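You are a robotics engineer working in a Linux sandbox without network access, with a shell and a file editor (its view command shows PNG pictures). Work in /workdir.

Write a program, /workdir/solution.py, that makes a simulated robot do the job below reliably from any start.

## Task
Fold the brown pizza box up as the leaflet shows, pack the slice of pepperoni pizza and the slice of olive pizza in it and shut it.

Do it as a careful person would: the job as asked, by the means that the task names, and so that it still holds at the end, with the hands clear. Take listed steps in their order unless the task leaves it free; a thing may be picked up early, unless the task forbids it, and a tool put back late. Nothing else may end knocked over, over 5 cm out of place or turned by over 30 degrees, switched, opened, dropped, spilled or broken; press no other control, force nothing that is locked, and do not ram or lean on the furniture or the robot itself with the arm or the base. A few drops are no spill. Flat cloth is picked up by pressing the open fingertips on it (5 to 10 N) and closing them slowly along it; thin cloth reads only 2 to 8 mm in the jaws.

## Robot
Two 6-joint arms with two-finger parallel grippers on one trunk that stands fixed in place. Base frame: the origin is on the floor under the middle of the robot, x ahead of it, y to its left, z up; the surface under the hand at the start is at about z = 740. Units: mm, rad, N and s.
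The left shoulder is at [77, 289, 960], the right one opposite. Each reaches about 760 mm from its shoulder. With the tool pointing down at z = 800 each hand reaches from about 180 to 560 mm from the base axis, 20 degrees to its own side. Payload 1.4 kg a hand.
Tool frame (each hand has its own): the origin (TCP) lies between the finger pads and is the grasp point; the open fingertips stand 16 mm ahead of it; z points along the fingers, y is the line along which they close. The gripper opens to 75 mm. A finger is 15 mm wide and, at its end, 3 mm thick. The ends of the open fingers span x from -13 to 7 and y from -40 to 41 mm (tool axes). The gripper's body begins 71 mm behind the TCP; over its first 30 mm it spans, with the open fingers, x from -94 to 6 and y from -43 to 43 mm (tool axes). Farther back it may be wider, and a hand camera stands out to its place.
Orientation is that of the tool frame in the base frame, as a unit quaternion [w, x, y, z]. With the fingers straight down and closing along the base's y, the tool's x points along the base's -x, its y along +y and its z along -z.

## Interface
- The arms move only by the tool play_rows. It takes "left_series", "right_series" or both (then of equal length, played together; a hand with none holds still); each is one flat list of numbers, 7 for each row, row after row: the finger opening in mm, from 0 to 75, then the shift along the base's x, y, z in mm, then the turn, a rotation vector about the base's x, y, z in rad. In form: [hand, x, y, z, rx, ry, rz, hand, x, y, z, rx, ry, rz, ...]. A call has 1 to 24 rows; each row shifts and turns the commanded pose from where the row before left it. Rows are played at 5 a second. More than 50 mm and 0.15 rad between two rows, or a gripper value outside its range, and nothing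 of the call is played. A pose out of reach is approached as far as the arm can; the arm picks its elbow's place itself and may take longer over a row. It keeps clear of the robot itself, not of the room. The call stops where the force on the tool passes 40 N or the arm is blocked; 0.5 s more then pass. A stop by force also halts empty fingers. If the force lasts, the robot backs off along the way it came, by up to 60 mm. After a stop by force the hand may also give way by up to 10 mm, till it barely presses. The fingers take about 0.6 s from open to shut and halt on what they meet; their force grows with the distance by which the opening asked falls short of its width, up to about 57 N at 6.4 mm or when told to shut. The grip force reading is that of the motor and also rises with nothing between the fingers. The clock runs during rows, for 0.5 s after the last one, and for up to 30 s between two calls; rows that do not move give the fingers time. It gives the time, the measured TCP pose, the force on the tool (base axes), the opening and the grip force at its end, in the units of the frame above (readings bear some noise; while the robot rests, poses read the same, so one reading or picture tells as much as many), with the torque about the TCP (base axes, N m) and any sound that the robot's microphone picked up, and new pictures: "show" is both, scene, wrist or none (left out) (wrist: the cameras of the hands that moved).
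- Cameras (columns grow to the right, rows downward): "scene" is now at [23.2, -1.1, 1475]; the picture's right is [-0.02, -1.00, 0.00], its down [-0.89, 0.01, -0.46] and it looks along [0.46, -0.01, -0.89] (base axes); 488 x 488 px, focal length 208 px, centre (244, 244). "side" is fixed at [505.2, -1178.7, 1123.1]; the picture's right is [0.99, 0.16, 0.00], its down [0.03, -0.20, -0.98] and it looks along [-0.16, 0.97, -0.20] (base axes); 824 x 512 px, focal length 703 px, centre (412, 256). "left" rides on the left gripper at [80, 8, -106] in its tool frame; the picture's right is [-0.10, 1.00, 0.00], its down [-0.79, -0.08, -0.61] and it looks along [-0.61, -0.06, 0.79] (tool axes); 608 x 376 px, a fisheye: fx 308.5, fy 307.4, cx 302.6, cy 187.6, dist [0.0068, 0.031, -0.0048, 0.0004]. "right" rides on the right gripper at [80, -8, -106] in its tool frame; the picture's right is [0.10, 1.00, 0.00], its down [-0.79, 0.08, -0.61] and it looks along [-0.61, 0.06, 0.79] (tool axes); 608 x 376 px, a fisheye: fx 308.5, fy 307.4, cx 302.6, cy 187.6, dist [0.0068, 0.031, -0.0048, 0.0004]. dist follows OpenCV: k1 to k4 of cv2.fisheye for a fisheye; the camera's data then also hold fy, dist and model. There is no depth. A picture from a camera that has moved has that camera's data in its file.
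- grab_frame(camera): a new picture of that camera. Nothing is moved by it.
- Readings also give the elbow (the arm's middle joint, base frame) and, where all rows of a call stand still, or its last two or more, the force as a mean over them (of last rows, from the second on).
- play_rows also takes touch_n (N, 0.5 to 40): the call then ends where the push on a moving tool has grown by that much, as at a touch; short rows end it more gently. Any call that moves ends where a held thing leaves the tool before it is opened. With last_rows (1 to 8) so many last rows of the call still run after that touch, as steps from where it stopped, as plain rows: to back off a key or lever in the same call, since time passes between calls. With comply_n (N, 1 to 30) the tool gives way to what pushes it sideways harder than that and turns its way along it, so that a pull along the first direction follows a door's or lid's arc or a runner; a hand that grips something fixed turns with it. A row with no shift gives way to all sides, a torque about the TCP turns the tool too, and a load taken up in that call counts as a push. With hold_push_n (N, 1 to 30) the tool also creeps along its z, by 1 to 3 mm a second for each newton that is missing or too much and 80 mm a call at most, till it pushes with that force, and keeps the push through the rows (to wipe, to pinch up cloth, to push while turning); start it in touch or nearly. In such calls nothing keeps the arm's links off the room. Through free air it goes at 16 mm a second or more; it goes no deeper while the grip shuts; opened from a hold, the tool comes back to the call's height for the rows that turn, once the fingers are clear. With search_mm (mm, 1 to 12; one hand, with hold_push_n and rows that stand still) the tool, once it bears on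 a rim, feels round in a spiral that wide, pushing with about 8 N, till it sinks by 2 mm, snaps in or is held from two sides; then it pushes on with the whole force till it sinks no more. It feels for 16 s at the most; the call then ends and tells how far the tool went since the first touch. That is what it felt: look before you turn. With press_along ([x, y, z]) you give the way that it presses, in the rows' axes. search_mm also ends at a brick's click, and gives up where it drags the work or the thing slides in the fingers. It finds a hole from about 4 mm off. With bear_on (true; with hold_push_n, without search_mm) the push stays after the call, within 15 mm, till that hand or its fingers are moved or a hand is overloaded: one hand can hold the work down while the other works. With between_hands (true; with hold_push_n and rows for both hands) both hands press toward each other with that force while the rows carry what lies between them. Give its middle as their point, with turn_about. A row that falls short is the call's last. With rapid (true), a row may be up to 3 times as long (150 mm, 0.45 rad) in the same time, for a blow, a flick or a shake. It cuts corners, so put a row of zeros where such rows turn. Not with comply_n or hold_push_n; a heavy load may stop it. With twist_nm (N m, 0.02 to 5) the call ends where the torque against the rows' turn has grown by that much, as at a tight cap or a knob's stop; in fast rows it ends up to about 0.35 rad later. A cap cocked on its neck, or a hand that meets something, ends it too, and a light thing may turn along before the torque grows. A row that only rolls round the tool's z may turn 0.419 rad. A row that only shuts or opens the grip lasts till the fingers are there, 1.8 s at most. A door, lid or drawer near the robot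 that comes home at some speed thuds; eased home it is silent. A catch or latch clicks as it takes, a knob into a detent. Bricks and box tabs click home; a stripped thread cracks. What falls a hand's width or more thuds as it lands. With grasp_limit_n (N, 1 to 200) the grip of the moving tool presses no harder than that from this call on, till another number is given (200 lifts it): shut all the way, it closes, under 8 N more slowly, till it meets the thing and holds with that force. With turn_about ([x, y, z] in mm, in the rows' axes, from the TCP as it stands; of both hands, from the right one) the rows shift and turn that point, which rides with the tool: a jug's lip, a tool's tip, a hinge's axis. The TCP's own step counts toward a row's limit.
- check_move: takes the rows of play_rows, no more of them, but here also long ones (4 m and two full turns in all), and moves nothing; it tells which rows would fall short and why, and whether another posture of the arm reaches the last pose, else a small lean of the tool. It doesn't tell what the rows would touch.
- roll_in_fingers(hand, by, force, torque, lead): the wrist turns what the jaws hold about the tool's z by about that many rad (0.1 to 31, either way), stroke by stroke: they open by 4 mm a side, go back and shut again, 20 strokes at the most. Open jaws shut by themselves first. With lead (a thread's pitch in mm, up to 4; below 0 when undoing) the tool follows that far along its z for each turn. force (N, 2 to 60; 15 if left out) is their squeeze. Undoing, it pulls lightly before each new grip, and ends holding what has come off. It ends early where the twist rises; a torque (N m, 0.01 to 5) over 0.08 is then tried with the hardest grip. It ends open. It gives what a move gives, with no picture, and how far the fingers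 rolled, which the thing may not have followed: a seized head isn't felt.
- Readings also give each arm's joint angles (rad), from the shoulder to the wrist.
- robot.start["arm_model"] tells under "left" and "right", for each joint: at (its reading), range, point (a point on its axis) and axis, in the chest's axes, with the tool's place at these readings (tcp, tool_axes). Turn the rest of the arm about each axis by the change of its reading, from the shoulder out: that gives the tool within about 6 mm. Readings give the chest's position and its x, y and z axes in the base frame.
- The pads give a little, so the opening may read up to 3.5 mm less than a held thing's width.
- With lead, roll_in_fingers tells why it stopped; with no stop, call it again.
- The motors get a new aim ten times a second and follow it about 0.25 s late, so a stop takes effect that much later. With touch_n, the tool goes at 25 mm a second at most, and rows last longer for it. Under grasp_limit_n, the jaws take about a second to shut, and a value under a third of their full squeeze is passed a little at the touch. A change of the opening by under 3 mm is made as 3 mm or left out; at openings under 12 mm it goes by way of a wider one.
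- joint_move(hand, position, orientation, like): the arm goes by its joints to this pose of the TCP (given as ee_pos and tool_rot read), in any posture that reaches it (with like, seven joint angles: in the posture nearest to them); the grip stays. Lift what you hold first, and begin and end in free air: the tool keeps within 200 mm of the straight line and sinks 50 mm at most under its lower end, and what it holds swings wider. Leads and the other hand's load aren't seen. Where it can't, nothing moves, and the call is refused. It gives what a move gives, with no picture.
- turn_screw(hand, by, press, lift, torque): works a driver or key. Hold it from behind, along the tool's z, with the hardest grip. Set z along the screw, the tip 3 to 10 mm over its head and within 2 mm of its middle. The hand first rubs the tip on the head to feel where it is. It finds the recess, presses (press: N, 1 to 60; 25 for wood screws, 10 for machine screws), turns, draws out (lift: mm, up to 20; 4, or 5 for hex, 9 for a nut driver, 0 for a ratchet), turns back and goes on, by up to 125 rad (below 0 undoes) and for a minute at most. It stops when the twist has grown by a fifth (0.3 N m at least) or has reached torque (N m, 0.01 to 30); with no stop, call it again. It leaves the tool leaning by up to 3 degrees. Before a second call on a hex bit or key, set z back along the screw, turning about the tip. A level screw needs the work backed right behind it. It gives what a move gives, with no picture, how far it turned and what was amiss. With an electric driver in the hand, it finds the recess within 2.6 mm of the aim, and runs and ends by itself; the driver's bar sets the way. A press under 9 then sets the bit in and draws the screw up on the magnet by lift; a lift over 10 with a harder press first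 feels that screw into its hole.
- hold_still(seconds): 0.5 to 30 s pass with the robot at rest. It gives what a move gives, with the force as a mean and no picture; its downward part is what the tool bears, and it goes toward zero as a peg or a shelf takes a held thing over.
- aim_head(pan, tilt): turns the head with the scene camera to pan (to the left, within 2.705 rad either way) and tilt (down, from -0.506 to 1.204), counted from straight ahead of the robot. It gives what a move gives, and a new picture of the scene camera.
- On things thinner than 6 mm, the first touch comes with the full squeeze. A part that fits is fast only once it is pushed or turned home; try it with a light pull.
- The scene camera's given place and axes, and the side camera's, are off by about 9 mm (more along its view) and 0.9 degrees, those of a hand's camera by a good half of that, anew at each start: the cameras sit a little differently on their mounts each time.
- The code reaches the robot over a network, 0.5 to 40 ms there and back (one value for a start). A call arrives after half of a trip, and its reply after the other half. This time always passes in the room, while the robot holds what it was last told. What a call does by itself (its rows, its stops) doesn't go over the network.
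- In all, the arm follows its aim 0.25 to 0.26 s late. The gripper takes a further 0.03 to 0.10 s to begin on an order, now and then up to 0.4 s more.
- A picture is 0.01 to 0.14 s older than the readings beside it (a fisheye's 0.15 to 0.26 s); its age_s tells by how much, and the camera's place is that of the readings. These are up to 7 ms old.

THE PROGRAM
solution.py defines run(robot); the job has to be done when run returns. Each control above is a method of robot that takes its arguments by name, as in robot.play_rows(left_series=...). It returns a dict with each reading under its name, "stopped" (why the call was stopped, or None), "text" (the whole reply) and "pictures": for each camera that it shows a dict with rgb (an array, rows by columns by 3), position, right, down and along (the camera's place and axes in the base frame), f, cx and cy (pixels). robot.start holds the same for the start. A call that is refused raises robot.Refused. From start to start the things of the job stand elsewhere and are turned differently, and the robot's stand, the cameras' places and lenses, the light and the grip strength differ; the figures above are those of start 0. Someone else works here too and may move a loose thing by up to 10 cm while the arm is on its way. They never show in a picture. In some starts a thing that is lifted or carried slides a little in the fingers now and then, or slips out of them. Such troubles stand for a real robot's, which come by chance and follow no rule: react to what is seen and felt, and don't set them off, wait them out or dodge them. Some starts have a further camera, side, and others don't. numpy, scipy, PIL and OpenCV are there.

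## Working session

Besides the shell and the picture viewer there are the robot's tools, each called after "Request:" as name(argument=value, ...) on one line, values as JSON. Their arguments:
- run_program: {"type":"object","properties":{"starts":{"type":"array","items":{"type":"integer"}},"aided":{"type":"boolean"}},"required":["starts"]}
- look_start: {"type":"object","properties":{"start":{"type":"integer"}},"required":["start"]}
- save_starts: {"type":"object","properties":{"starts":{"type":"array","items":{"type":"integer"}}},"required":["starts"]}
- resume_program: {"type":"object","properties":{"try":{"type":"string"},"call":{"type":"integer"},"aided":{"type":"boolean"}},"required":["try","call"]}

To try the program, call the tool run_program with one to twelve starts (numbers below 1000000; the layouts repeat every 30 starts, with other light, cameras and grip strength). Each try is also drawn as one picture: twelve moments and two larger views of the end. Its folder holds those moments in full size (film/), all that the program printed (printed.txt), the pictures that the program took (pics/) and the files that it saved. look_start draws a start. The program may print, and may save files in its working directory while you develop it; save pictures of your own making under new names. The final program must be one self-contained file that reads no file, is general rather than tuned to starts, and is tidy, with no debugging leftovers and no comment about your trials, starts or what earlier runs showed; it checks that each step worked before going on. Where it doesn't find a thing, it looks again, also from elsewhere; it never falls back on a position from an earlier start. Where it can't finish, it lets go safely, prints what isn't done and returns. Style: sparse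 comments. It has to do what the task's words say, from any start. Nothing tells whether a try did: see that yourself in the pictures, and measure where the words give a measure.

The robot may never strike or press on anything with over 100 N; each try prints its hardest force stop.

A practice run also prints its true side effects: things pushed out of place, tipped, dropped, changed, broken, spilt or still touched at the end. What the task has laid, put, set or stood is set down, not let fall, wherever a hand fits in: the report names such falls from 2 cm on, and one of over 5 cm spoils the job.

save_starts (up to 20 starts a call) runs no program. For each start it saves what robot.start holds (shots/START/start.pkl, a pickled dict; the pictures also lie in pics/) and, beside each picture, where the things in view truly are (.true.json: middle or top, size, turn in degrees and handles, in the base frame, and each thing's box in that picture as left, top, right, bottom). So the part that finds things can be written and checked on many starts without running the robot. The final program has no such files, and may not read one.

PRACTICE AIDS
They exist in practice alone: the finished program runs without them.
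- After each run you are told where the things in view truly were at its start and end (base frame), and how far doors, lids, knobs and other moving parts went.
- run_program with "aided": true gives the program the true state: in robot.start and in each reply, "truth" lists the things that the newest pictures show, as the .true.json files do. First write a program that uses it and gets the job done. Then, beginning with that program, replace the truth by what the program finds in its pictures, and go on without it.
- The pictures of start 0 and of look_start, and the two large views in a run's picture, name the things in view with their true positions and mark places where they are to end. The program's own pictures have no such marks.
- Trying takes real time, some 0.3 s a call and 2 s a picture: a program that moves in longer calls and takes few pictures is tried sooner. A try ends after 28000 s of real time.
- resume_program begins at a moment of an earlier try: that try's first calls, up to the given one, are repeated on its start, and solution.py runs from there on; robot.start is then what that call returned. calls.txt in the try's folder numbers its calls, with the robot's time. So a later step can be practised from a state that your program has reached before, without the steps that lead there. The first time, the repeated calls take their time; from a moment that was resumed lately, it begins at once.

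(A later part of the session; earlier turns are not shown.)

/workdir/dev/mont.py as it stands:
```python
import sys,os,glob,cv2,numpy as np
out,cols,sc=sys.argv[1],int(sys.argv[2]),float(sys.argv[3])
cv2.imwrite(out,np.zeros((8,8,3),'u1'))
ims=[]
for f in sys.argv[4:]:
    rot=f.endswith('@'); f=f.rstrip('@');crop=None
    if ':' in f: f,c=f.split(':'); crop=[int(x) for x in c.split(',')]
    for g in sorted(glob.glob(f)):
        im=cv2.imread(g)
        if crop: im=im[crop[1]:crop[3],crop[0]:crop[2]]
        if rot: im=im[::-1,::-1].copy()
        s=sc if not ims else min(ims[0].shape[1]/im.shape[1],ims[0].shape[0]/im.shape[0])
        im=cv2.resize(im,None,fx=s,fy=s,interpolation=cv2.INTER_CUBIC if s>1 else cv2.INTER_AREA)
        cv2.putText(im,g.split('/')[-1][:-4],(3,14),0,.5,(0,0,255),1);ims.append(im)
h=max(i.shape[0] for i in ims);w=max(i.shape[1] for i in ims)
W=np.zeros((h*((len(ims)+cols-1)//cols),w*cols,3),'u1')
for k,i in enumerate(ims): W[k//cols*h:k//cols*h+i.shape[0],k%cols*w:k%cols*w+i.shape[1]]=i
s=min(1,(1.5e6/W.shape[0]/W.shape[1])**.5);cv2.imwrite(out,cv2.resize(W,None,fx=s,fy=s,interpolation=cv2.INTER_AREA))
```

```bash
cd /workdir; cat src/c_find.py
```

```text
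BOARD = vec(70, 120, 12)
SHEET = vec(135, 210, 265)
SLICE_TOP, CRUST_TOP, SLICE_LENGTH, SLICE_TAPER = 13.8, 18.0, 99.0, rad(18.5)
TOPPINGS = np.array([[0, -9, 0], [-11.6, 17, 0], [10.7, 14.5, 0]])
UPTURNED = "upturned"
LEVEL = np.eye(3)
# How a slice lies: its place, the height of its underside there, and its tilt or squash.
Lie = namedtuple("Lie", "place floor shape", defaults=[LEVEL])
TOPPING_RADII = {"pepperoni": (0, 9.5), "olive": (2.4, 6.3)}


def grid(*axes):
    return np.stack(np.meshgrid(*axes, indexing="ij"), -1).reshape(-1, len(axes)).astype(float)


def placed(places, points):
    """Points of a thing in the base frame, for stacked places (x, y, turn) on the table."""
    x, y, angle = (np.asarray(places)[..., i, None] for i in range(3))
    c, s, (u, v, w) = np.cos(angle), np.sin(angle), points.T
    return np.stack([x + c * u - s * v, y + s * u + c * v, TABLE + w + 0 * x], -1)


def within(frame, place):
    """A place as seen from another one."""
    return (place - frame) @ turn(Z, frame[2])


def apart(a, b):
    return np.hypot(norm((a - b)[..., :2], axis=-1), 150 * wrap((a - b)[..., 2]))


def best_place(score, seeds, spread, known=None):
    """Climb from the best seeds to the highest score; a known place stays unless clearly beaten."""
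    random = np.random.default_rng(0)
    marks = np.concatenate([score(part) for part in np.array_split(seeds, len(seeds) // 1000 + 1)])
    places = seeds[np.argsort(-marks)[:16]]
    for share in 0.62 ** np.arange(8):
        strays = np.r_[np.zeros((1, 3)), random.normal(0, share, (40, 3)) * spread]
        tried = places[:, None] + strays
        marks = score(tried)
        keep = np.argsort(-marks.max(1))[:len(places) * 2 // 3 + 1]
        places = tried[keep, marks[keep].argmax(1)]
    if known is not None and marks.max() < max(score(known) + 0.3, 0.55):
        return known, score(known)
    return places[0], marks.max()


def contrast(view, image, inner, outer):
    """A score of places: how much more the image holds at the inner points than at the outer."""
    def mean(places, points):
        return view.pick(image, placed(places, points)).mean(-1)

    return lambda places: (mean(places, inner) - mean(places, outer)) / 2


def find_box(view, folds):
    """Places at which the box may lie by its colour, and their marks, the likeliest first."""
    shadow = np.zeros((200, 200), "u1")
    for name, (p, r) in panel_frames(None, folds).items():
        corners = p + PANELS[name][3] @ r.T
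        cv2.fillPoly(shadow, [np.int32(np.round(corners[:, :2] / 5 + 100))], 1)
    depth = cv2.blur(shadow.astype("f4"), (11, 11))
    inner, outer = (np.c_[np.argwhere(band)[::13, ::-1] * 5.0 - 500, np.zeros(-(-band.sum() // 13))]
                    for band in ((shadow > 0) & (depth < 0.99), (shadow == 0) & (depth > 0.01)))
    seeds = grid(np.arange(175, 700, 30), np.arange(-500, 550, 30), rad(np.arange(-180, 180, 10)))
    for _ in range(6):
        place, mark = best_place(contrast(view, view.brown, inner, outer), seeds, vec(12, 12, 0.07))
        yield vec(*place[:2], wrap(place[2])), mark
        seeds = seeds[apart(seeds, place) > 90]


def find_board(view, frames, known=None):
    brown = view.brown.copy()
    for name, (p, r) in frames.items():
        view.paint(brown, p + PANELS[name][3] @ r.T, 0)
    spots = grid(np.arange(-77, 78, 14), np.arange(-127.5, 128, 15), BOARD[2:])
    depth = (BOARD - np.abs(spots))[:, :2].min(1)
    score = contrast(view, brown, spots[(depth > 0) & (depth < 25)], spots[depth < 0])
    seeds = grid(np.arange(175, 800, 25), np.arange(-550, 550, 25), rad(np.arange(0, 180, 18)))
    return best_place(score, seeds, vec(10, 10, 0.12), known)


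def find_leaflet(views, known=None):
    """The middle of the foot of the white, printed sheet that leans beyond the work."""
    rim = np.array([[t, side, 0, side] for t in np.linspace(0.05, 0.9, 7) for side in (-1, 1)]
                   + [[0, t, -1, 0] for t in np.linspace(-0.95, 0.95, 16)]
                   + [[1, t, 1, 0] for t in np.linspace(-0.9, 0.9, 6)])
    plane = np.array([SHEET * vec(1, 0, 1), SHEET * Y])
    spots, out = rim[:, :2] @ plane, rim[:, 2:] @ unit(plane)
    whites = [np.where(view.free & (view.brown < 0), np.log(view.smooth.min(2) + 10), np.nan)
              for view in views]
    face = grid(np.linspace(0.2, 0.8, 4), np.linspace(-0.7, 0.7, 6)) @ plane
    blank = cv2.morphologyEx(views[0].green, cv2.MORPH_GRADIENT, np.ones((13, 13))) < 0.25

    def score(places):
        total = -views[0].pick(blank * views[0].free, placed(places, face)).mean(-1) / 2
        for view, white in zip(views, whites):
            for width in (5, 14):
                inner, outer = (view.pick(white, placed(places, spots + side * width * out), np.nan)
                                for side in (-1, 1))
                total += np.nan_to_num(np.clip((inner - outer) / 0.2, -0.3, 1)).mean(-1) / 2
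        return total

    seeds = grid(np.arange(400, 900, 20), np.arange(-400, 600, 40), rad(np.arange(-48, 49, 6)))
    return best_place(score, seeds, vec(10, 20, 0.05), known)


def board_blocks(place):
    """The board, and the food that lies within its rim."""
    return [block(vec(*place[:2], TABLE), turn(Z, place[2]), -size, size)
            for size in (BOARD, BOARD + vec(-14, -22, CRUST_TOP))]


def finger_block(place):
    """The room that the fingers need round a slice."""
    return block(vec(*place[:2], TABLE), turn(Z, place[2]), (-54, -52, -150), (54, 56, 150))


def leaflet_block(place):
    r = turn(Z, place[2]) @ turn(Y, np.arctan2(SHEET[0], SHEET[2]))
    return block(vec(*place[:2], TABLE), r, (-6, -SHEET[1] - 15, 0), (150, SHEET[1] + 15, 305))


def find_table_edge(view, place):
    """A point on the table's near edge, or where the trunk hides the table, and its normal."""
    light, middle = np.log(view.smooth[..., 2] + 20), vec(*place[:2], TABLE)
    plain = cv2.erode(view.free * (view.brown < 0.9), np.ones((5, 5), "u1"))
    reach, found = np.arange(50, max(place[0] - 170, 60), 1.5), []
    for angle in rad(np.arange(-4, 4.1, 0.25)):
        normal = turn(Z, angle) @ -X
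        lines = (middle + reach[:, None, None] * normal
                 + np.linspace(place[1] - 500, place[1] + 330, 150)[:, None] * cross(Z, normal))
        pixels, seen = view.pixel(lines), view.pick(plain, lines) > 0
        across = 1.5 * unit(view.pixel(lines + normal) - pixels)
        before, step, after = np.abs(np.diff(
            [cv2.blur(sample(light, pixels + by * across), (5, 1)) for by in (-3, -1, 1, 3)],
            axis=0))
        share = (seen & (step > before + after / 2 + 0.03)).sum(1) / (seen.sum(1) + 15)
        found += [(far - 80 * mark, far, angle) for far, mark in zip(reach, share) if mark > 0.5]
        if angle == 0:
            found.append(
                (np.inf, reach[view.pick(view.free, lines).sum(1) > 15].max(initial=50), 0))
    _, far, angle = min(found)
    normal = turn(Z, angle) @ -X
    return middle + far * normal, normal


def slice_spots(extent, margin):
    """Points on a slice's top, how far they are from its tip, and how far beyond its outline."""
    spots = grid(np.arange(-44, 45, 2.2), np.arange(-61.2, 62, 2.2), [SLICE_TOP])
    across, along = np.abs(spots[:, 0]), spots[:, 1] + SLICE_LENGTH / 2
    radius = np.hypot(across, along)
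    beyond = np.maximum(across * np.cos(SLICE_TAPER) - along * np.sin(SLICE_TAPER), radius - extent)
    return (values[beyond < margin] for values in (spots, radius, beyond))


def slice_pattern(kind, extent):
    """Points on a slice, the soft shadows that may lie on them, and their own brightness."""
    spots, radius, _ = slice_spots(extent, -1)
    nearest = norm((spots[:, None] - TOPPINGS)[..., :2], axis=2).min(1)
    light = np.where(nearest == np.clip(nearest, *TOPPING_RADII[kind]), -1.3,
                     np.interp(radius, [81, 83, 86, 89], [0, -0.9, -0.8, -0.35]))
    u, v, _ = spots.T / 50
    powers = [u ** i * v ** j for i in range(4) for j in range(4 - i)]
    shades = np.linalg.qr(np.transpose(powers))[0]
    return spots, shades, unit(light - light @ shades @ shades.T)


def slice_score(view, kind, floor, shape=LEVEL, extent=96):
    """A score of places: how well the picture matches a slice there."""
    if kind == UPTURNED:
        spots, _, beyond = slice_spots(SLICE_LENGTH, 11)
        spots = spots * vec(1, 1, 0.7) @ shape.T + floor * Z
        return contrast(view, 2.4 * view.redness, spots[beyond < 0], spots[beyond > 3])
    spots, shades, pattern = slice_pattern(kind, extent)

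    def score(places):
        seen = view.pick(view.green, placed(places, spots @ shape.T + floor * Z))
        seen = seen - seen @ shades @ shades.T
        return seen @ pattern / np.sqrt(dot(seen, seen) + 0.01 * len(spots))

    return score


def find_slice(view, kind, floor, middle, span):
    """The place of a slice that lies on a floor of that height, and how well it matches."""
    score, steps = slice_score(view, kind, floor), np.arange(-span - 50, span + 50, 2.0)
    if kind == UPTURNED:
        seeds = grid(middle[0] + steps[25:-25:6], middle[1] + steps[25:-25:6],
                     rad(np.arange(-180, 180, 20)))
        red = view.pick(view.redness, placed(seeds, TOPPINGS + Z * (floor + SLICE_TOP))).sum(1)
        return best_place(score, seeds[np.argsort(-red)[:1500]], vec(5, 5, 0.12))
    ground = grid(middle[0] + steps, middle[1] + steps, [TABLE + floor + SLICE_TOP])
    flat = view.pick(view.green, ground).reshape(len(steps), -1).astype(float)
    (spots, _, pattern), seeds = slice_pattern(kind, 96), []
    for angle in rad(np.arange(-180, 180, 9)):
        x, y, _ = turn(Z, angle) @ spots.T
        kernel, area = (np.histogram2d(x, y, np.arange(-57, 58, 2), weights=weights)[0]
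                        for weights in (pattern, np.full(len(x), 1 / len(x))))
        spread = cv2.filter2D(flat ** 2, -1, area) - cv2.filter2D(flat, -1, area) ** 2
        match = cv2.filter2D(flat, -1, kernel) / np.sqrt(spread + 0.01)
        peaks = np.flatnonzero(match == cv2.dilate(match, np.ones((5, 5), "u1")))
        seeds += [[*ground[i, :2], angle] for i in peaks[np.argsort(-match.flat[peaks])[:20]]]
    return best_place(score, np.array(seeds), vec(2, 2, 0.08))


def gauge_slice(view, kind, lies, extent=96):
    """The best match near some ways in which a slice may lie, and its mark."""
    around, fits = grid(*[np.arange(-21, 22, 3)] * 2, rad([-10, 0, 10])), []
    for place, floor, shape in lies:
        score = slice_score(view, kind, floor, shape, extent)
        found, mark = best_place(score, place + around, vec(1.5, 1.5, 0.05))
        fits.append((Lie(found, floor, shape), mark))
    return max(fits, key=lambda fit: fit[1])
```

```bash
cd /workdir; cat src/c_track.py; cat dev/ev.py; cat dev/mk.sh; cat runs/142_start353/pics/006_left.json | head -c 900
```

```text
def edge_samples(step=5.0):
    """Points on the cut edges and creases: panel, place, direction, and the panel across."""
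    names, rows = list(PANELS), []
    for name, (parent, point, out, outline) in PANELS.items():
        children = [child for child in HINGES if PANELS[child][0] == name]
        for a, b in zip(outline, np.roll(outline, -1, 0)):
            if any(max(abs((v - PANELS[c][1]) @ PANELS[c][2]) for v in (a, b)) < 0.1
                   for c in children):
                continue
            crease = parent and max(abs((v - point) @ out) for v in (a, b)) < 0.1
            count = int(norm(b - a) / step)
            for t in (np.arange(count) + 0.5) / max(count, 1):
                rows.append([names.index(name), *(a + (b - a) * t), *unit(b - a),
                             names.index(parent) if crease else -1])
    rows = np.array(rows)
    return rows[:, 0].astype(int), rows[:, 1:4], rows[:, 4:7], rows[:, 7].astype(int)


def carried_by(name):
    return [] if name == "base" else [name] + carried_by(PANELS[name][0])


SAMPLES = edge_samples()
CARRIES = np.array([[hinge in carried_by(name) for hinge in HINGES] for name in PANELS])
HULLS = [cv2.convexHull(panel[3][:, :2].astype("f4"))[:, 0].astype(float)
         for panel in PANELS.values()]
OUTWARDS = [(np.roll(hull, -1, 0) - hull) @ np.array([[0, -1], [1, 0]]) for hull in HULLS]
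RIMS = [np.vstack([np.linspace(a, b, int(norm(b - a) / 20) + 1, endpoint=False)
                   for a, b in zip(outline, np.roll(outline, -1, 0))])
        for *_, outline in PANELS.values()]
OUTLINE, GROOVE, FLUTES, STEP = range(4)
Fit = namedtuple("Fit", "mark quality x cov missed")
RIDGE = [list(PANELS).index(name) for name in ("top", "inner")]


def cast(frames, origin, rays):
    """How far along each ray each panel lies; inf where the ray misses it."""
    hits = []
    for (p, r), hull, outward in zip(frames.values(), HULLS, OUTWARDS):
        start, way = (origin - p) @ r, r.T @ rays.T
        far = -start[2] / (way[2] + 1e-12)
        spot = start[:2, None] + way[:2] * far
        within = (outward @ spot <= dot(hull, outward)[:, None]).all(0)
        hits.append(np.where(within & (far > 0), far, np.inf))
    return np.array(hits).T


def sample(image, pixels):
    u = pixels.astype("f4").reshape(len(pixels), -1, 2)
    return cv2.remap(image, u, None, cv2.INTER_LINEAR,
                     borderMode=cv2.BORDER_REPLICATE).reshape(pixels.shape[:-1])


def silhouette(view, frames):
    mask = np.zeros(view.free.shape, "u1")
    for (p, r), rim in zip(frames.values(), RIMS):
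        cv2.fillPoly(mask, [np.int32(view.pixel(p + rim @ r.T) * 8 + 0.5)], 1, shift=3)
    return mask


class Edges:
    """The edges of the box that a view should show: outlines, flat creases and edges over card."""

    def __init__(self, view, frames, without=(), border=5):
        panel, spot, way, across = SAMPLES
        origins, rots = (np.array(v) for v in zip(*frames.values()))
        point = origins[panel] + np.einsum("nij,nj->ni", rots[panel], spot)
        keep = view.inside(view.pixel(point), border)
        keep &= view.pick(view.free, point) >= (border > 0)
        keep &= ~CARRIES[:, [HINGES.index(hinge) for hinge in without]].any(1)[panel]
        panel, point, way, across = panel[keep], point[keep], way[keep], across[keep]
        along, normal = np.einsum("nij,nj->ni", rots[panel], way), rots[panel][:, :, 2]
        out, sight = cross(along, normal), unit(view.p - point)
        facing, hits, rows = dot(sight, normal), cast(frames, view.p, -sight), np.arange(len(panel))
        hits[rows, panel] = hits[rows, np.where(across < 0, panel, across)] = np.inf
        seen = hits.min(1) > norm(point - view.p, axis=1) - 1.5
        flat = (across >= 0) & (dot(normal, rots[across][:, :, 2]) > 0.97)
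        bent, aside = (across >= 0) & ~flat, unit(cross(along, sight))
        point = point + np.where(bent[:, None], aside, normal) * np.sign(facing)[:, None] * CARD / 2
        pixel = view.pixel(point)
        slopes = (view.pixel(point[:, None] + 0.1 * np.eye(3)) - pixel[:, None]) * 10
        run = np.einsum("nij,ni->nj", slopes, along)
        side = unit(run) @ np.array([[0, 1], [-1, 0]])
        side *= np.sign(np.einsum("nij,ni,nj->n", slopes, out, side))[:, None]
        gain = np.einsum("nij,nj->ni", slopes, side)
        beyond = view.ray(pixel + side * (2 + 5 * norm(gain, axis=1))[:, None])
        outline = ~flat & np.isinf(cast(frames, view.p, beyond).min(1))
        raised = (across < 0) & (point[:, 2] > TABLE + 9)
        keep = seen & (outline | raised | flat & ~np.isin(panel, RIDGE))
        keep &= (np.abs(facing) > 0.12) | raised & (dot(sight, out) > 0)
        cut = np.abs(dot(gain, normal)) * CARD * (dot(sight, out) > 0) * (across < 0)
        kind = np.select([flat, raised & (cut > 2) & (np.abs(way[:, 1]) > 0.7), outline],
                         [GROOVE, FLUTES, OUTLINE], STEP)
        self.panel, self.point, self.pixel = panel[keep], point[keep], pixel[keep]
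        self.side, self.run, self.gain = side[keep], run[keep], gain[keep]
        self.outline, self.kind = outline[keep], kind[keep]
        self.wide = np.where(flat, np.maximum(4 * dot(gain, out), 2), cut)[keep]

    def strength(self, view, offsets):
        """How much the picture looks like each edge at some offsets across it."""
        def at(image, shift, along=(-1.7, 0, 1.7)):
            moved = (offsets[own] + np.reshape(shift, (-1, 1)))[..., None] * self.side[own, None]
            return np.array(
                [sample(image, (self.pixel + self.run * by)[own, None] + moved) for by in along])

        def light(shift):
            return at(view.light, shift).mean(0)

        def warmth(shift):
            return at(view.warmth, shift).mean(0)

        marks = np.zeros(offsets.shape)
        for kind in set(self.kind):
            own = self.kind == kind
            wide = self.wide[own]
            if kind == OUTLINE:
                marks[own] = (warmth(-1) - warmth(1)) / (light(-3) + 20) * (light(4 + wide) > 55)
                continue
            if kind == GROOVE:
                middle = (light(0) + light(wide / 4) + light(-wide / 4)) / 3
                change = 4 * (np.minimum(light(-wide), light(wide)) - middle)
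            elif kind == FLUTES:
                band = np.array(
                    [at(view.light, wide * share, range(-4, 5)) for share in (0.2, 0.5, 0.8)])
                middle, change = band.mean((0, 1)), 1.5 * band.std(1).mean(0)
            else:
                middle, change = light(0), np.abs(light(-1) - light(1))
            marks[own] = change / (middle + 20) * (warmth(wide / 3 - 1) > 0.25 * middle)
        return marks

    def match(self, view, reach):
        """Search across each edge for its place in the picture."""
        steps = np.linspace(-1, 1, 41 if reach.max() > 6 else 21)
        offsets = reach[:, None] * steps
        score = self.strength(view, offsets)
        best, rows = (score * (1 - 0.3 * steps ** 2)).argmax(1), np.arange(len(reach))
        found = (score[rows, best] > 0.1) & (np.abs(steps[best]) < 1)
        found &= (self.kind == OUTLINE) | (reach < 12)
        return offsets[rows, best], found


def likeness(view, frames, grooves=True):
    """How well the box in that state explains the picture, in pixels of edge."""
    edges = Edges(view, frames)
    if not len(edges.kind):
        return 0
    offsets = np.tile(np.linspace(-2.5, 2.5, 5), (len(edges.kind), 1))
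    most = 1 + 0.6 * (edges.kind == FLUTES)
    support = np.clip(edges.strength(view, offsets).max(1) / 0.2, 0, most) - 0.5
    support[(edges.kind == OUTLINE) & (sample(view.light, edges.pixel + 4 * edges.side) < 60)] = 0
    lengths = 5 * norm(edges.run, axis=1) * (grooves | (edges.kind != GROOVE))
    return support @ lengths + view.solid[silhouette(view, frames) > 0].sum() / 6


def misfit(view, frames):
    """The share of the box's outline at which card is missing or runs on."""
    mask, size = silhouette(view, frames), np.ones((11, 11), "u1")
    inner, outer = cv2.erode(mask, size), cv2.dilate(mask, size)
    inner = view.tint[inner > cv2.erode(inner, None)]
    outer = view.tint[cv2.dilate(outer, None) > outer]
    wrong = (inner < -0.7).sum() + (outer > 1.3).sum()
    return (wrong + 30) / (np.count_nonzero(np.r_[inner, outer]) + 30)


def slide_to_fit(view, place, folds, doubtful, span):
    """The place within a span at which the box's outline fits the picture best."""
    edges = Edges(view, panel_frames(place, folds), doubtful, -span * 3)
    spots, gain = edges.point[edges.outline], edges.gain[edges.outline]
    spin = turn(Z, place[2])
    spots, out = (spots - vec(*place[:2], TABLE)) @ spin, unit(gain) @ spin
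    if len(spots) < 20:
        return place
    size, step = vec(1, 1, 1 / 170), max(8, span / 7)
    widths = np.resize([2.5, 5, step], len(spots))[:, None]
    fit = contrast(view, view.brown, spots - out * widths, spots + out * widths)
    seeds = place + grid(*[np.arange(-span, span + 1, step)] * 3) * size

    def score(places):
        return fit(places) - norm((places - place) / size, axis=-1) / span / 50

    return best_place(score, seeds, size * step / 2)[0]


class Tracker:
    """A Kalman filter over the box's place and folds and the errors of arms and cameras."""

    PLACE, FOLDS = slice(0, 3), slice(3, 17)
    CAMERAS = {"left": slice(17, 44), "right": slice(44, 71), "scene": slice(71, 77)}

    def __init__(self, arms):
        self.arms, self.fixed = arms, set(HINGES)
        spread = np.r_[15, 15, 0.05, np.full(14, 1e-3), Arm.SPREAD, Arm.SPREAD,
                       9, 9, 14, np.full(3, 0.015)]
        self.adopt(np.r_[np.zeros(17), Arm.MEAN, Arm.MEAN, np.zeros(6)], np.diag(spread ** 2))

    def adopt(self, x, cov):
        self.x, self.cov = x, cov
        for side, arm in self.arms.items():
            arm.errors = x[self.CAMERAS[side]].copy()

    @property
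    def place(self):
        return self.x[self.PLACE].copy()

    @property
    def folds(self):
        return self.x[self.FOLDS].copy()

    def frames(self):
        return panel_frames(self.x[self.PLACE], self.x[self.FOLDS])

    def angle(self, name):
        return deg(self.x[3 + HINGES.index(name)])

    def spread(self, name):
        return deg(np.sqrt(np.diag(self.cov)[3 + HINGES.index(name)]))

    def expect(self, name, angle, spread):
        i = 3 + HINGES.index(name)
        self.x[i], self.cov[i], self.cov[:, i] = rad(angle), 0, 0
        self.cov[i, i] = rad(spread) ** 2
        self.fixed = self.fixed - {name} if spread else self.fixed | {name}

    def loosen(self, shift):
        self.cov[:3, :3] += np.diag(vec(shift, shift, shift / 150) ** 2)

    def camera(self, view, x):
        errors, play = x[self.CAMERAS[view.name]], np.r_[x[77:], np.zeros(6)][:6]
        if view.name in self.arms:
            arm = self.arms[view.name]
            return arm.camera(arm.q + play, errors)
        return view.given[0] + errors[:3], rot_exp(errors[3:]) @ view.given[1]

    def aim(self, view):
        view.p, view.r = self.camera(view, self.x)
        return view

    def camera_twists(self, view, x):
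        p, r = self.camera(view, x)
        twists = np.zeros((len(x), 6))
        for i in [*range(77)[self.CAMERAS[view.name]], *range(77, len(x))]:
            p1, r1 = self.camera(view, x + 1e-4 * (np.arange(len(x)) == i))
            spin = rot_log(r1 @ r.T) / 1e-4
            twists[i] = -np.r_[(p1 - p) / 1e-4 + cross(p, spin), spin]
        return twists

    def jacobian(self, edges, frames, twists):
        """How each edge shifts across itself with the state."""
        twists[:3] = [*X, 0, 0, 0], [*Y, 0, 0, 0], [*cross(frames["base"][0], Z), *Z]
        for i, name in enumerate(HINGES):
            (p, r), (_, pivot, outward, _) = frames[name], PANELS[name]
            axis = r @ cross(outward, Z)
            twists[3 + i] = np.r_[cross(p + r @ pivot, axis), axis]
        jac = np.c_[edges.gain, cross(edges.point, edges.gain)] @ twists.T
        jac[:, self.FOLDS] *= CARRIES[edges.panel]
        return jac

    def update(self, view, hint, without=()):
        """Fit the state to the edges in a picture, in which the box seems to have that place."""
        prior = np.r_[self.x, np.zeros(6)]
        cov = np.diag(np.r_[np.zeros(77), np.full(6, 0.002 ** 2)])
        cov[:77, :77] = self.cov
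        root = np.linalg.cholesky(cov + 1e-14 * np.eye(83))
        x, twists = prior, self.camera_twists(view, prior)
        for share in (None, 0.8, 0.5, 0.3, 0.15, 0, 0):
            view.p, view.r = self.camera(view, x)
            frames = panel_frames(x[self.PLACE], x[self.FOLDS])
            edges = Edges(view, frames, without)
            if len(edges.panel) < 12:
                return edges.panel, edges.panel < 0
            slopes = self.jacobian(edges, frames, twists)
            jac = slopes @ root
            if share is None:
                shift = slopes[:, :3] @ (hint - x[:3])
                found, reach, miss = 1, 20, 0 * shift
            else:
                near = np.maximum(1.6 * norm(edges.gain, axis=1), 3)
                reach = np.maximum(np.minimum(norm(jac, axis=1), 7 * near) * share, near)
                miss, found = shift, _ = edges.match(view, reach)
            wanted = shift + slopes @ (x - prior)
            for power in (1, 1, 2, 2):
                weight = found / (1 + (miss * 3 / reach) ** 2) ** power / (reach / 2) ** 2
                weight *= np.where(edges.kind == STEP, 0.3, 1)
                info = np.eye(83) + (jac.T * weight) @ jac
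                step = np.linalg.solve(info, (jac.T * weight) @ wanted)
                miss = wanted - jac @ step
            x = prior + root @ step
        view.p, view.r = self.camera(view, x)
        self.adopt(x[:77], (root @ np.linalg.solve(info, root.T))[:77, :77])
        return edges.panel, found & (np.abs(miss) < reach / 2)

    def calibrate(self, view, span):
        """Learn a camera's errors from a picture of the box at rest, if it fits."""
        before, fits = (self.x, self.cov), []
        slid = slide_to_fit(self.aim(view), self.place, self.folds, (), span)
        for hint in np.linspace(self.place, slid, 3):
            _, good = self.update(view, hint)
            fits.append((self.quality(view, good), self.x, self.cov))
            self.adopt(*before)
        quality, *fit = max(fits, key=lambda fit: fit[0])
        self.adopt(*(fit if quality > 0.6 else before))
        self.aim(view)
        return bool(quality > 0.6)

    def confirm(self, view, place):
        """Where near a place the box's edges fit the picture; None if they don't."""
        before = self.x, self.cov
        self.adopt(np.r_[place, self.x[3:]], self.cov.copy())
        self.loosen(15)
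        _, good = self.update(view, place)
        found = self.place if self.quality(view, good) > 0.55 else None
        self.adopt(*before)
        self.aim(view)
        return found

    def quality(self, view, good):
        return good.sum() / (len(good) + 5) - 2 * misfit(view, self.frames())

    def scan(self, view, hinge):
        """Try a fold at every angle, and take the one that the picture speaks for."""
        folds, usual, spread = self.folds, self.angle(hinge), self.spread(hinge)
        angles, marks = np.r_[usual, np.arange(0, 118, 3)], []
        for angle in angles:
            folds[HINGES.index(hinge)] = rad(angle)
            marks.append(likeness(view, panel_frames(self.place, folds), False))
        marks = marks - 8 * np.log1p(((angles - usual) / max(spread, 3)) ** 2)
        self.x[3 + HINGES.index(hinge)] = rad(angles[marks.argmax()])
        return self.angle(hinge)

    def explain(self, view, place, hinges):
        """Starting from a place, search for the doubtful folds, and fit all to the edges."""
        self.loosen(norm((place - self.place) * vec(1, 1, 150)))
        self.x[:3], before = place, (np.r_[place, self.x[3:]], self.cov.copy())
        if hinges:
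            self.update(view, place, hinges)
            place, angles = self.place, [self.scan(view, hinge) for hinge in hinges]
            self.adopt(*before)
            for hinge, angle in zip(hinges, angles):
                self.expect(hinge, angle, max(self.spread(hinge), 6))
        panels, good = self.update(view, place)
        missed = [hinge for i, hinge in enumerate(HINGES, 1) if hinge not in (*self.fixed, "back")
                  and 4 + good[panels == i].sum() < 0.55 * (panels == i).sum()]
        mark = likeness(view, self.frames())
        return Fit(mark, self.quality(view, good), self.x, self.cov, missed)

    def locate(self, view, hinges=(), held=False):
        """Find the box in a picture, first near where it was; tells how well that went."""
        for i, hinge in enumerate(HINGES, 3):
            self.cov[i, i] += rad(0.3 + (self.x[i] > 0.1)) ** 2 * (hinge not in self.fixed)
        start = self.x, self.cov

        def attempt(best, span, hinges):
            self.adopt(start[0].copy(), start[1].copy())
            place = best.x[:3] if best else self.place
            if span:
                place = slide_to_fit(self.aim(view), self.place, self.folds, hinges, span)
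            fit = self.explain(view, place, hinges)
            return best if best and best.mark + 30 + span > fit.mark else fit

        best = attempt(None, 0, hinges)
        for span, enough in [(16, 0.75)] if held else [(32, 0.75), (126, 0.5)]:
            if best.quality < enough:
                best = attempt(best, span, hinges)
        if set(best.missed) - set(hinges) and not held:
            suspects = [hinge for hinge in HINGES if hinge in (*hinges, *best.missed)]
            refolded = attempt(best, 0, suspects)
            best = refolded if best.quality > 0.15 or refolded.quality > 0.5 else best
        self.adopt(*(best[2:4] if best.quality > 0.3 else start))
        self.aim(view)
        return best.quality

    def recognise(self, view, states, held):
        """Which of some sets of folds the picture shows; None if it shows none of them."""
        start, fits = (self.x, self.cov), []
        for state in states:
            self.adopt(start[0].copy(), start[1].copy())
            for hinge, (angle, spread) in state.items():
                self.expect(hinge, angle, spread)
            if self.locate(view, held=held) > 0.3:
                fits.append(
                    (likeness(view, self.frames(), False), state, self.fixed, self.x, self.cov))
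        _, state, self.fixed, *fit = max(fits, key=lambda fit: fit[0],
                                         default=(0, None, self.fixed, *start))
        self.adopt(*fit)
        return state

    def see_fingertips(self, view):
        """The open fingertips in the picture tell where the camera sits on the hand."""
        arm = self.arms[view.name]
        value = gaussian_filter(view.rgb.max(2).astype("f4"), 0.6)
        tips = np.array([[6, sign * (arm.width / 2 + 1), 0] for sign in (-1, 1)])

        def predict(x):
            view.p, view.r = self.camera(view, x)
            p, r = arm.pose(errors=x[self.CAMERAS[arm.side]])
            return view.pixel(p + tips @ r.T).ravel()

        seen = []
        for u in predict(self.x).reshape(2, 2):
            left, top = int(u[0]) - 45, int(u[1]) - 45
            patch = cv2.resize(value[top:top + 110, left:left + 90], None, fx=4, fy=4,
                               interpolation=cv2.INTER_CUBIC)
            level = (np.percentile(patch[-40:], 10) + np.median(patch[:120])) / 2
            labels = cv2.connectedComponents((patch < level).astype("u1"))[1]
            rows, cols = np.nonzero(labels == np.bincount(labels[-1], minlength=2)[1:].argmax() + 1)
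            if len(rows) < 500:
                return False
            end = (rows > rows.min() + 4) & (rows < rows.min() + 12)
            if rows.min() == 0 or not 4 < np.ptp(cols[end]) < 48:
                return False
            seen += [left + (cols[end].mean() + 0.5) / 4 - 0.5, top + rows.min() / 4 - 0.5]
        x = self.x
        for _ in range(3):
            now, jac = predict(x), np.zeros((4, 77))
            for i in range(77)[self.CAMERAS[arm.side]][21:]:
                jac[:, i] = (predict(x + 1e-4 * (np.arange(77) == i)) - now) / 1e-4
            error = seen - now + jac @ (x - self.x)
            doubt = np.linalg.inv(jac @ self.cov @ jac.T + 0.6 * np.eye(4))
            gain = self.cov @ jac.T @ doubt
            x = self.x + gain @ error
        if error @ doubt @ error > 30:
            return False
        self.adopt(x, self.cov - gain @ jac @ self.cov)
        return True
"""Offline access to recorded pictures."""
import os;os.environ['OMP_NUM_THREADS']=os.environ['OPENBLAS_NUM_THREADS']='1'
exec(open('/workdir/dev/ld.py').read())
cv2.setNumThreads(1)
def short(n): return n if isinstance(n,str) else ''.join(w[0] for w in n[0].split())+('+' if n[1]>0 else '-')
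class Fake:
    class Refused(Exception): pass
    def play_rows(s,**k): return {}
    def grab_frame(s,camera): return {'pictures':{camera:s.pic}}
_J={}
def job_of(run):
    if run not in _J:
        f=Fake();f.start=pickle.load(open(sorted(glob.glob(run+'/ck*.pkl') or glob.glob('/workdir/runs/*'+run[run.rindex('_'):]+'/ck*.pkl'))[0],'rb'))[2];_J[run]=Job(f)
    return _J[run]
def load(path):
    if not path.endswith('pkl'):
        a,b,c=path.split(':');path=f'/workdir/runs/{int(a):03d}_start{b}/v/{int(c):04d}.pkl'
    rec=pickle.load(open(path,'rb'));job=job_of(path[:path.index('/v/')])
    rec['id']=':'.join(str(int(v)) for v in re.findall(r'(\d+)_start(\d+)/v/(\d+)',path)[0])
    job.robot.pic=dict(rec['pic'],rgb=cv2.imread(path[:-4]+'_'+rec['cam']+'.jpg')[...,::-1].copy())
    job.box.adopt(rec['x'].copy(),rec['cov'].copy())
    for k,(q,d,w) in rec['arms'].items(): a=job.arms[k];a.q=a.q_plan=q;a.drift=d;a.width=w
    job.board=rec.get('board')
    if job.board is None:
        run=path[:path.index('/v/')];job.board=pickle.load(open(sorted(glob.glob(run+'/ck*.pkl') or glob.glob('/workdir/runs/*'+run[run.rindex('_'):]+'/ck*.pkl'))[0],'rb'))[4][0]['board']
    job.box.fixed=rec.get('fixed',set());job.still_picture=lambda a:job.picture(a.side)
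    return job,job.picture('scene') if rec['cam']=='scene' else job.box_picture(job.arms[rec['cam']]),rec
def draw(view,frames,col=(0,255,0),im=None,k=1):
    im=cv2.resize(view.rgb,None,fx=k,fy=k,interpolation=cv2.INTER_CUBIC) if im is None else im
    for j,(name,(p,r)) in enumerate(frames.items()):
        o=p+PANELS[name][3]@r.T
        for a,b in zip(o,np.roll(o,-1,0)):
            P=a+(b-a)*np.linspace(0,1,int(norm(b-a)/3)+2)[:,None];h=cast(frames,view.p,unit(P-view.p));h[:,j]=np.inf
            for u in view.pixel(P[h.min(1)>norm(P-view.p,axis=1)-2]):
                if view.inside(u,0): u=((u+.5)*k).astype(int);im[u[1]:u[1]+2,u[0]:u[0]+2]=col
    return im
def label(im,t):
    cv2.putText(im,t,(4,16),0,.55,(0,0,0),3);cv2.putText(im,t,(4,16),0,.55,(255,255,0),1);return im
def paths(pat='06[1-4]*'): return sorted(glob.glob(f'/workdir/runs/{pat}/v/*.pkl'))
def ck(run,i):
    n,first,start,A,D=pickle.load(open(f'/workdir/runs/{run}/ck{i}.pkl','rb'));f=Fake();f.start=start;job=Job(f)
    for o,d in zip((job,job.left,job.right,job.box),D): vars(o).update(d)
    return job
def relook(i,k=1):
    job,v,rec=load(i);job.box.fixed=rec.get('fixed',set());f0=job.box.frames();im=draw(v,f0,(0,128,255),k=k)
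    w=job.box.locate(v,rec['hinges'] or (),rec.get('held',False));x=job.box.x
    e=' '.join(f'{short(h)}={a:.0f}{job.box.angle(h)-a:+.0f}' for h,a in rec['live'].items() if abs(job.box.angle(h)-a)>4)
    print(i,f'{w:.2f}',None if rec['place'] is None else np.round((job.box.place-rec['place']-rec['offset'])*vec(1,1,57.3),1),e)
    return label(draw(v,job.box.frames(),im=im,k=k) if w>.3 else im,i)
#!/bin/bash
# usage: mk.sh 'STRICT=1;RESCUE=1;LAST=99'
cd /workdir; { echo "import os;os.environ['OPENBLAS_NUM_THREADS']='1'"; for f in src/[a-y]_*.py dev/harness.py; do cat $f; echo; echo; done; echo "STRICT=1;RESCUE=1;LAST=99;FINE=0;FAILAT=[];DROP=[];$1"; } > solution.py; python3 -c "import solution"
{"position": [206.9, 380.3, 1053.6], "right": [0.6541, 0.7564, 0.0017], "down": [0.5974, -0.518, 0.6122], "along": [0.464, -0.3995, -0.7907], "f": 308.5, "cx": 302.6, "cy": 187.6, "fy": 307.4, "dist": [0.0068, 0.031, -0.0048, 0.0004], "model": "fisheye", "age_s": 0.158}
```

Request:
save_starts(starts=[353])

```text
shots/353: start.pkl, pics/000_scene.true.json, pics/000_right.true.json, pics/000_left.true.json, pics/000_side.true.json
```

```bash
cd /workdir; P=runs/142_start353/pics; python3 dev/mont.py /tmp/m.png 4 0.7 $P/006_left.png $P/011_left.png $P/015_left.png $P/018_left.png $P/022_left.png $P/029_left.png $P/036_right.png $P/041_right.png $P/045_right.png $P/049_right.png $P/053_right.png $P/057_right.png $P/003_scene.png $P/061_scene.png $P/116_scene.png $P/219_scene.png
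```

```text
(no output)
```

View /tmp/m.png

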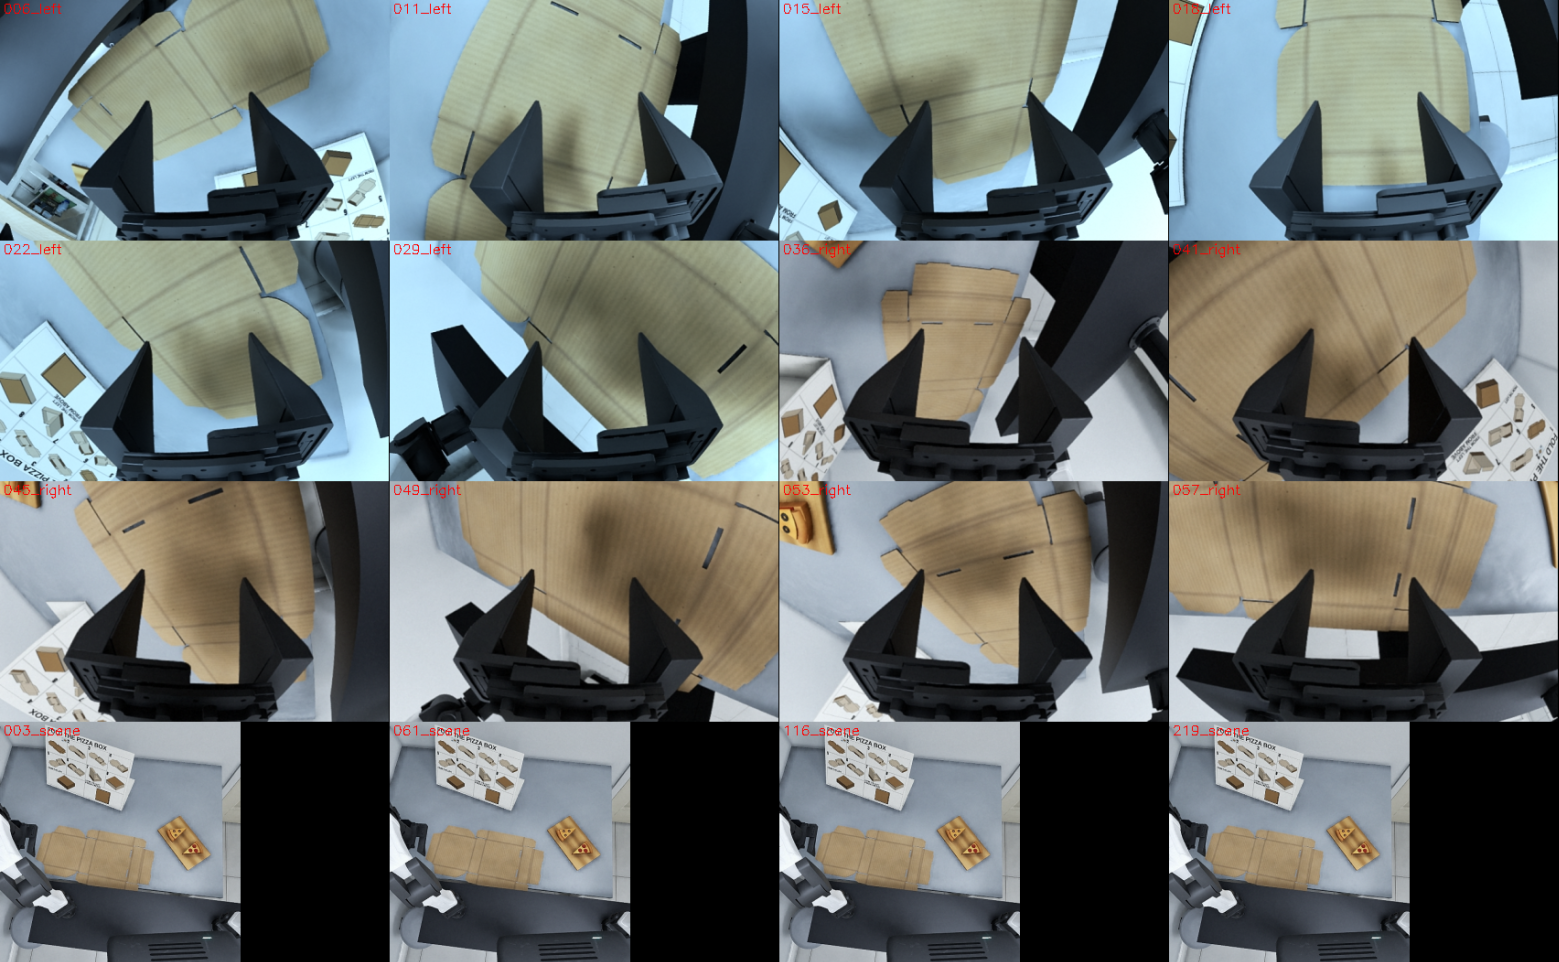

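```bash
cd /workdir; grep -n "class View" -A110 src/a_geo.py | head -150; grep -n "def picture" -A32 src/d_rig.py
```

```text
153:class View:
154-    """One picture with its lens and its camera's pose."""
155-
156-    def __init__(self, picture, name):
157-        self.name, self.rgb = name, np.asarray(picture["rgb"])
158-        self.p = vec(*picture["position"])
159-        axes = np.array([picture["right"], picture["down"], picture["along"]], float)
160-        self.r = Rotation.from_matrix(axes.T).as_matrix()
161-        self.given = self.p, self.r
162-        self.focal = vec(picture["f"], picture.get("fy", picture["f"]))
163-        self.centre = vec(picture["cx"], picture["cy"]) - 0.5
164-        self.fisheye = picture.get("model") == "fisheye"
165-        self.dist = np.r_[np.ravel(picture.get("dist", [])), np.zeros(5)]
166-        self.smooth = cv2.GaussianBlur(self.rgb.astype("f4"), (0, 0), 0.7)
167-        self.warmth, self.light = self.smooth[..., 0] - self.smooth[..., 2], self.smooth.mean(2)
168-        self.free = np.ones(self.rgb.shape[:2], "u1")
169-
170-    @cached_property
171-    def tint(self):
172-        """Above 0 for card and wood, below 0 for other things, 0 where it is too dark to tell."""
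173-        red, blue = self.smooth[..., 0], self.smooth[..., 2]
174-        warm = self.warmth / (red + blue + 10)
175-        plain = min(np.percentile(warm[red >= min(60, red.max())], 12), 0.12)
176-        tint = (warm - plain - np.interp(red, [235, 255], [0.15, 0.08])) / 0.06
177-        return np.where((red > 60) | (tint > 0.9), tint, 0) * self.free
178-
179-    @cached_property
180-    def green(self):
181-        return np.log(self.smooth[..., 1] + 10)
182-
183-    @cached_property
184-    def redness(self):
185-        """About 1 for baked dough, 0 for card and paler things."""
186-        red = np.log(self.smooth[..., 0] + 10) - self.green
187-        return np.clip(5 * (red - np.percentile(red[self.brown == self.brown.max()], 30)), 0, 1)
188-
189-    @cached_property
190-    def brown(self):
191-        return np.clip(self.tint, -1, 1)
192-
193-    @cached_property
194-    def solid(self):
195-        """Like brown, but 0 along the borders of the card."""
196-        return np.minimum(self.brown, np.maximum(cv2.erode(self.brown, np.ones((7, 7), "u1")), 0))
197-
198-    def bend(self, angle):
199-        return angle * np.polyval([*self.dist[3::-1], 1], angle * angle)
200-
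201-    def pixel(self, points):
202-        c = (points - self.p) @ self.r
203-        if self.fisheye:
204-            radius = np.hypot(c[..., 0], c[..., 1]) + 1e-9
205-            flat = c[..., :2] * (self.bend(np.arctan2(radius, c[..., 2])) / radius)[..., None]
206-        else:
207-            flat = c[..., :2] / np.maximum(c[..., 2:], 1e-3)
208-        return flat * self.focal + self.centre
209-
210-    def ray(self, pixels):
211-        flat = (np.asarray(pixels, float) - self.centre) / self.focal
212-        radius = norm(flat, axis=-1, keepdims=True) + 1e-9
213-        angles = np.linspace(0, 1.6, 400)
214-        angle = np.interp(radius, self.bend(angles), angles) if self.fisheye else np.arctan(radius)
215-        return np.concatenate([flat / radius * np.sin(angle), np.cos(angle)], -1) @ self.r.T
216-
217-    def ground(self, pixels, height):
218-        ray = self.ray(pixels)
219-        return self.p + ray * (height - self.p[2]) / np.minimum(ray[..., 2:], -1e-3)
220-
221-    def inside(self, pixels, border=3):
222-        rows, cols = self.rgb.shape[:2]
223-        return ((pixels >= border) & (pixels <= vec(cols, rows) - 1 - border)).all(-1)
224-
225-    def pick(self, image, points, outside=0.0):
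226-        pixels = self.pixel(points)
227-        inside = self.inside(pixels, 0)
228-        index = np.round(pixels * inside[..., None]).astype(int)
229-        return np.where(inside, image[index[..., 1], index[..., 0]], outside)
230-
231-    def paint(self, image, points, value):
232-        points = points[unit(points - self.p) @ self.r[:, 2] > 0.1]
233-        if len(points):
234-            cv2.fillConvexPoly(image, cv2.convexHull(np.int32(self.pixel(points) + 0.5)), value)
235-
236-
237-def mirrored(half):
238-    return half + [(-x, y) for x, y in half[::-1]]
239-
240-
241-def cut_panels():
242-    """name: parent, a point on the crease, the way out from it, outline (flat, anticlockwise)."""
243-    panels = {
244-        "base": (None, (0, 0), (0, 0), mirrored([(86.5, -91.5), (86.5, 91.5)])),
245-        "front": ("base", (0, -91.5), (0, -1), mirrored([(88, -139.7), (88, -91.5)])),
246-        "top": ("front", (0, -139.7), (0, -1), mirrored([(84, -146.5), (84, -139.7)])),
247-        "inner": ("top", (0, -146.5), (0, -1), mirrored(
248-            [(30, -191), (32, -193.7), (64, -193.7), (65.5, -191), (81.7, -191), (84, -146.5)])),
249-        "back": ("base", (0, 91.5), (0, 1), mirrored([(86.3, 91.5), (86.3, 139.7)])),
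250-        "lid": ("back", (0, 139.7), (0, 1), mirrored([(82, 139.7), (82, 312.8)])),
251-        "flap": ("lid", (0, 312.8), (0, 1), mirrored([(78, 312.8), (66, 353.5)])),
252-    }
253-    paired = {
254-        "side": ("base", (86.5, 0), (1, 0),
255-                 [(86.5, -88.3), (134.7, -88.3), (134.7, 88.3), (86.5, 88.3)]),
256-        "front ear": ("side", (111, -88.3), (0, -1),
257-                      [(90, -146.5), (124, -146.5), (133, -129), (133, -88.3), (90, -88.3)]),
258-        "back ear": ("side", (111, 88.3), (0, 1),
259-                     [(89.7, 88.3), (132.7, 88.3), (132.7, 124.5), (123.5, 144), (89.7, 144)]),
260-        "wing": ("lid", (82, 238), (1, 0),
261-                 [(82, 146.5), (90, 148.3), (100, 154), (107, 162.5), (113, 172), (122, 191),
262-                  (122, 290.5), (82, 306.4)]),
263-    }
204:    def picture(self, camera):
205-        """A new picture, in which the robot's own parts are marked."""
206-        view = self.box.aim(View(self.robot.grab_frame(camera=camera)["pictures"][camera], camera))
207-        around = unit(grid(*[(-1, 0, 1)] * 3))
208-        rows, cols = view.free.shape
209-        pixels = np.stack(np.meshgrid(np.arange(2, cols, 4), np.arange(2, rows, 4)), -1)
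210-        beside = [(np.abs(view.ground(pixels, z)[..., :2]) > TRUNK[0][2][:2] + 8).any(-1)
211-                  for z in (793, 820)]
212-        view.free = cv2.resize(np.all(beside, 0).astype("u1"), (cols, rows))
213-        for arm in self.arms.values():
214-            p, r = arm.pose()
215-            for side in (1, -1):
216-                view.paint(view.free, p + (FINGER + arm.width / 2 * Y) * vec(1, side, 1) @ r.T, 0)
217-            view.paint(view.free, p + grid((8, -45, -96), (-68, 0, 68), (-68, -90)) @ r.T, 0)
218-            if arm.side != camera:
219-                balls = arm.balls(arm.q)[:, None] + around * (Chain.RADII[:, None, None] + 4)
220-                upper = arm.chain.frames(arm.q)[2][1:3, None] + 48 * around
221-                hand = balls[8:13], balls[12:15], balls[[12, 15, 16, 17]]
222-                for part in (*hand, balls[17:23], upper):
223-                    view.paint(view.free, part.reshape(-1, 3), 0)
224-        return view
```

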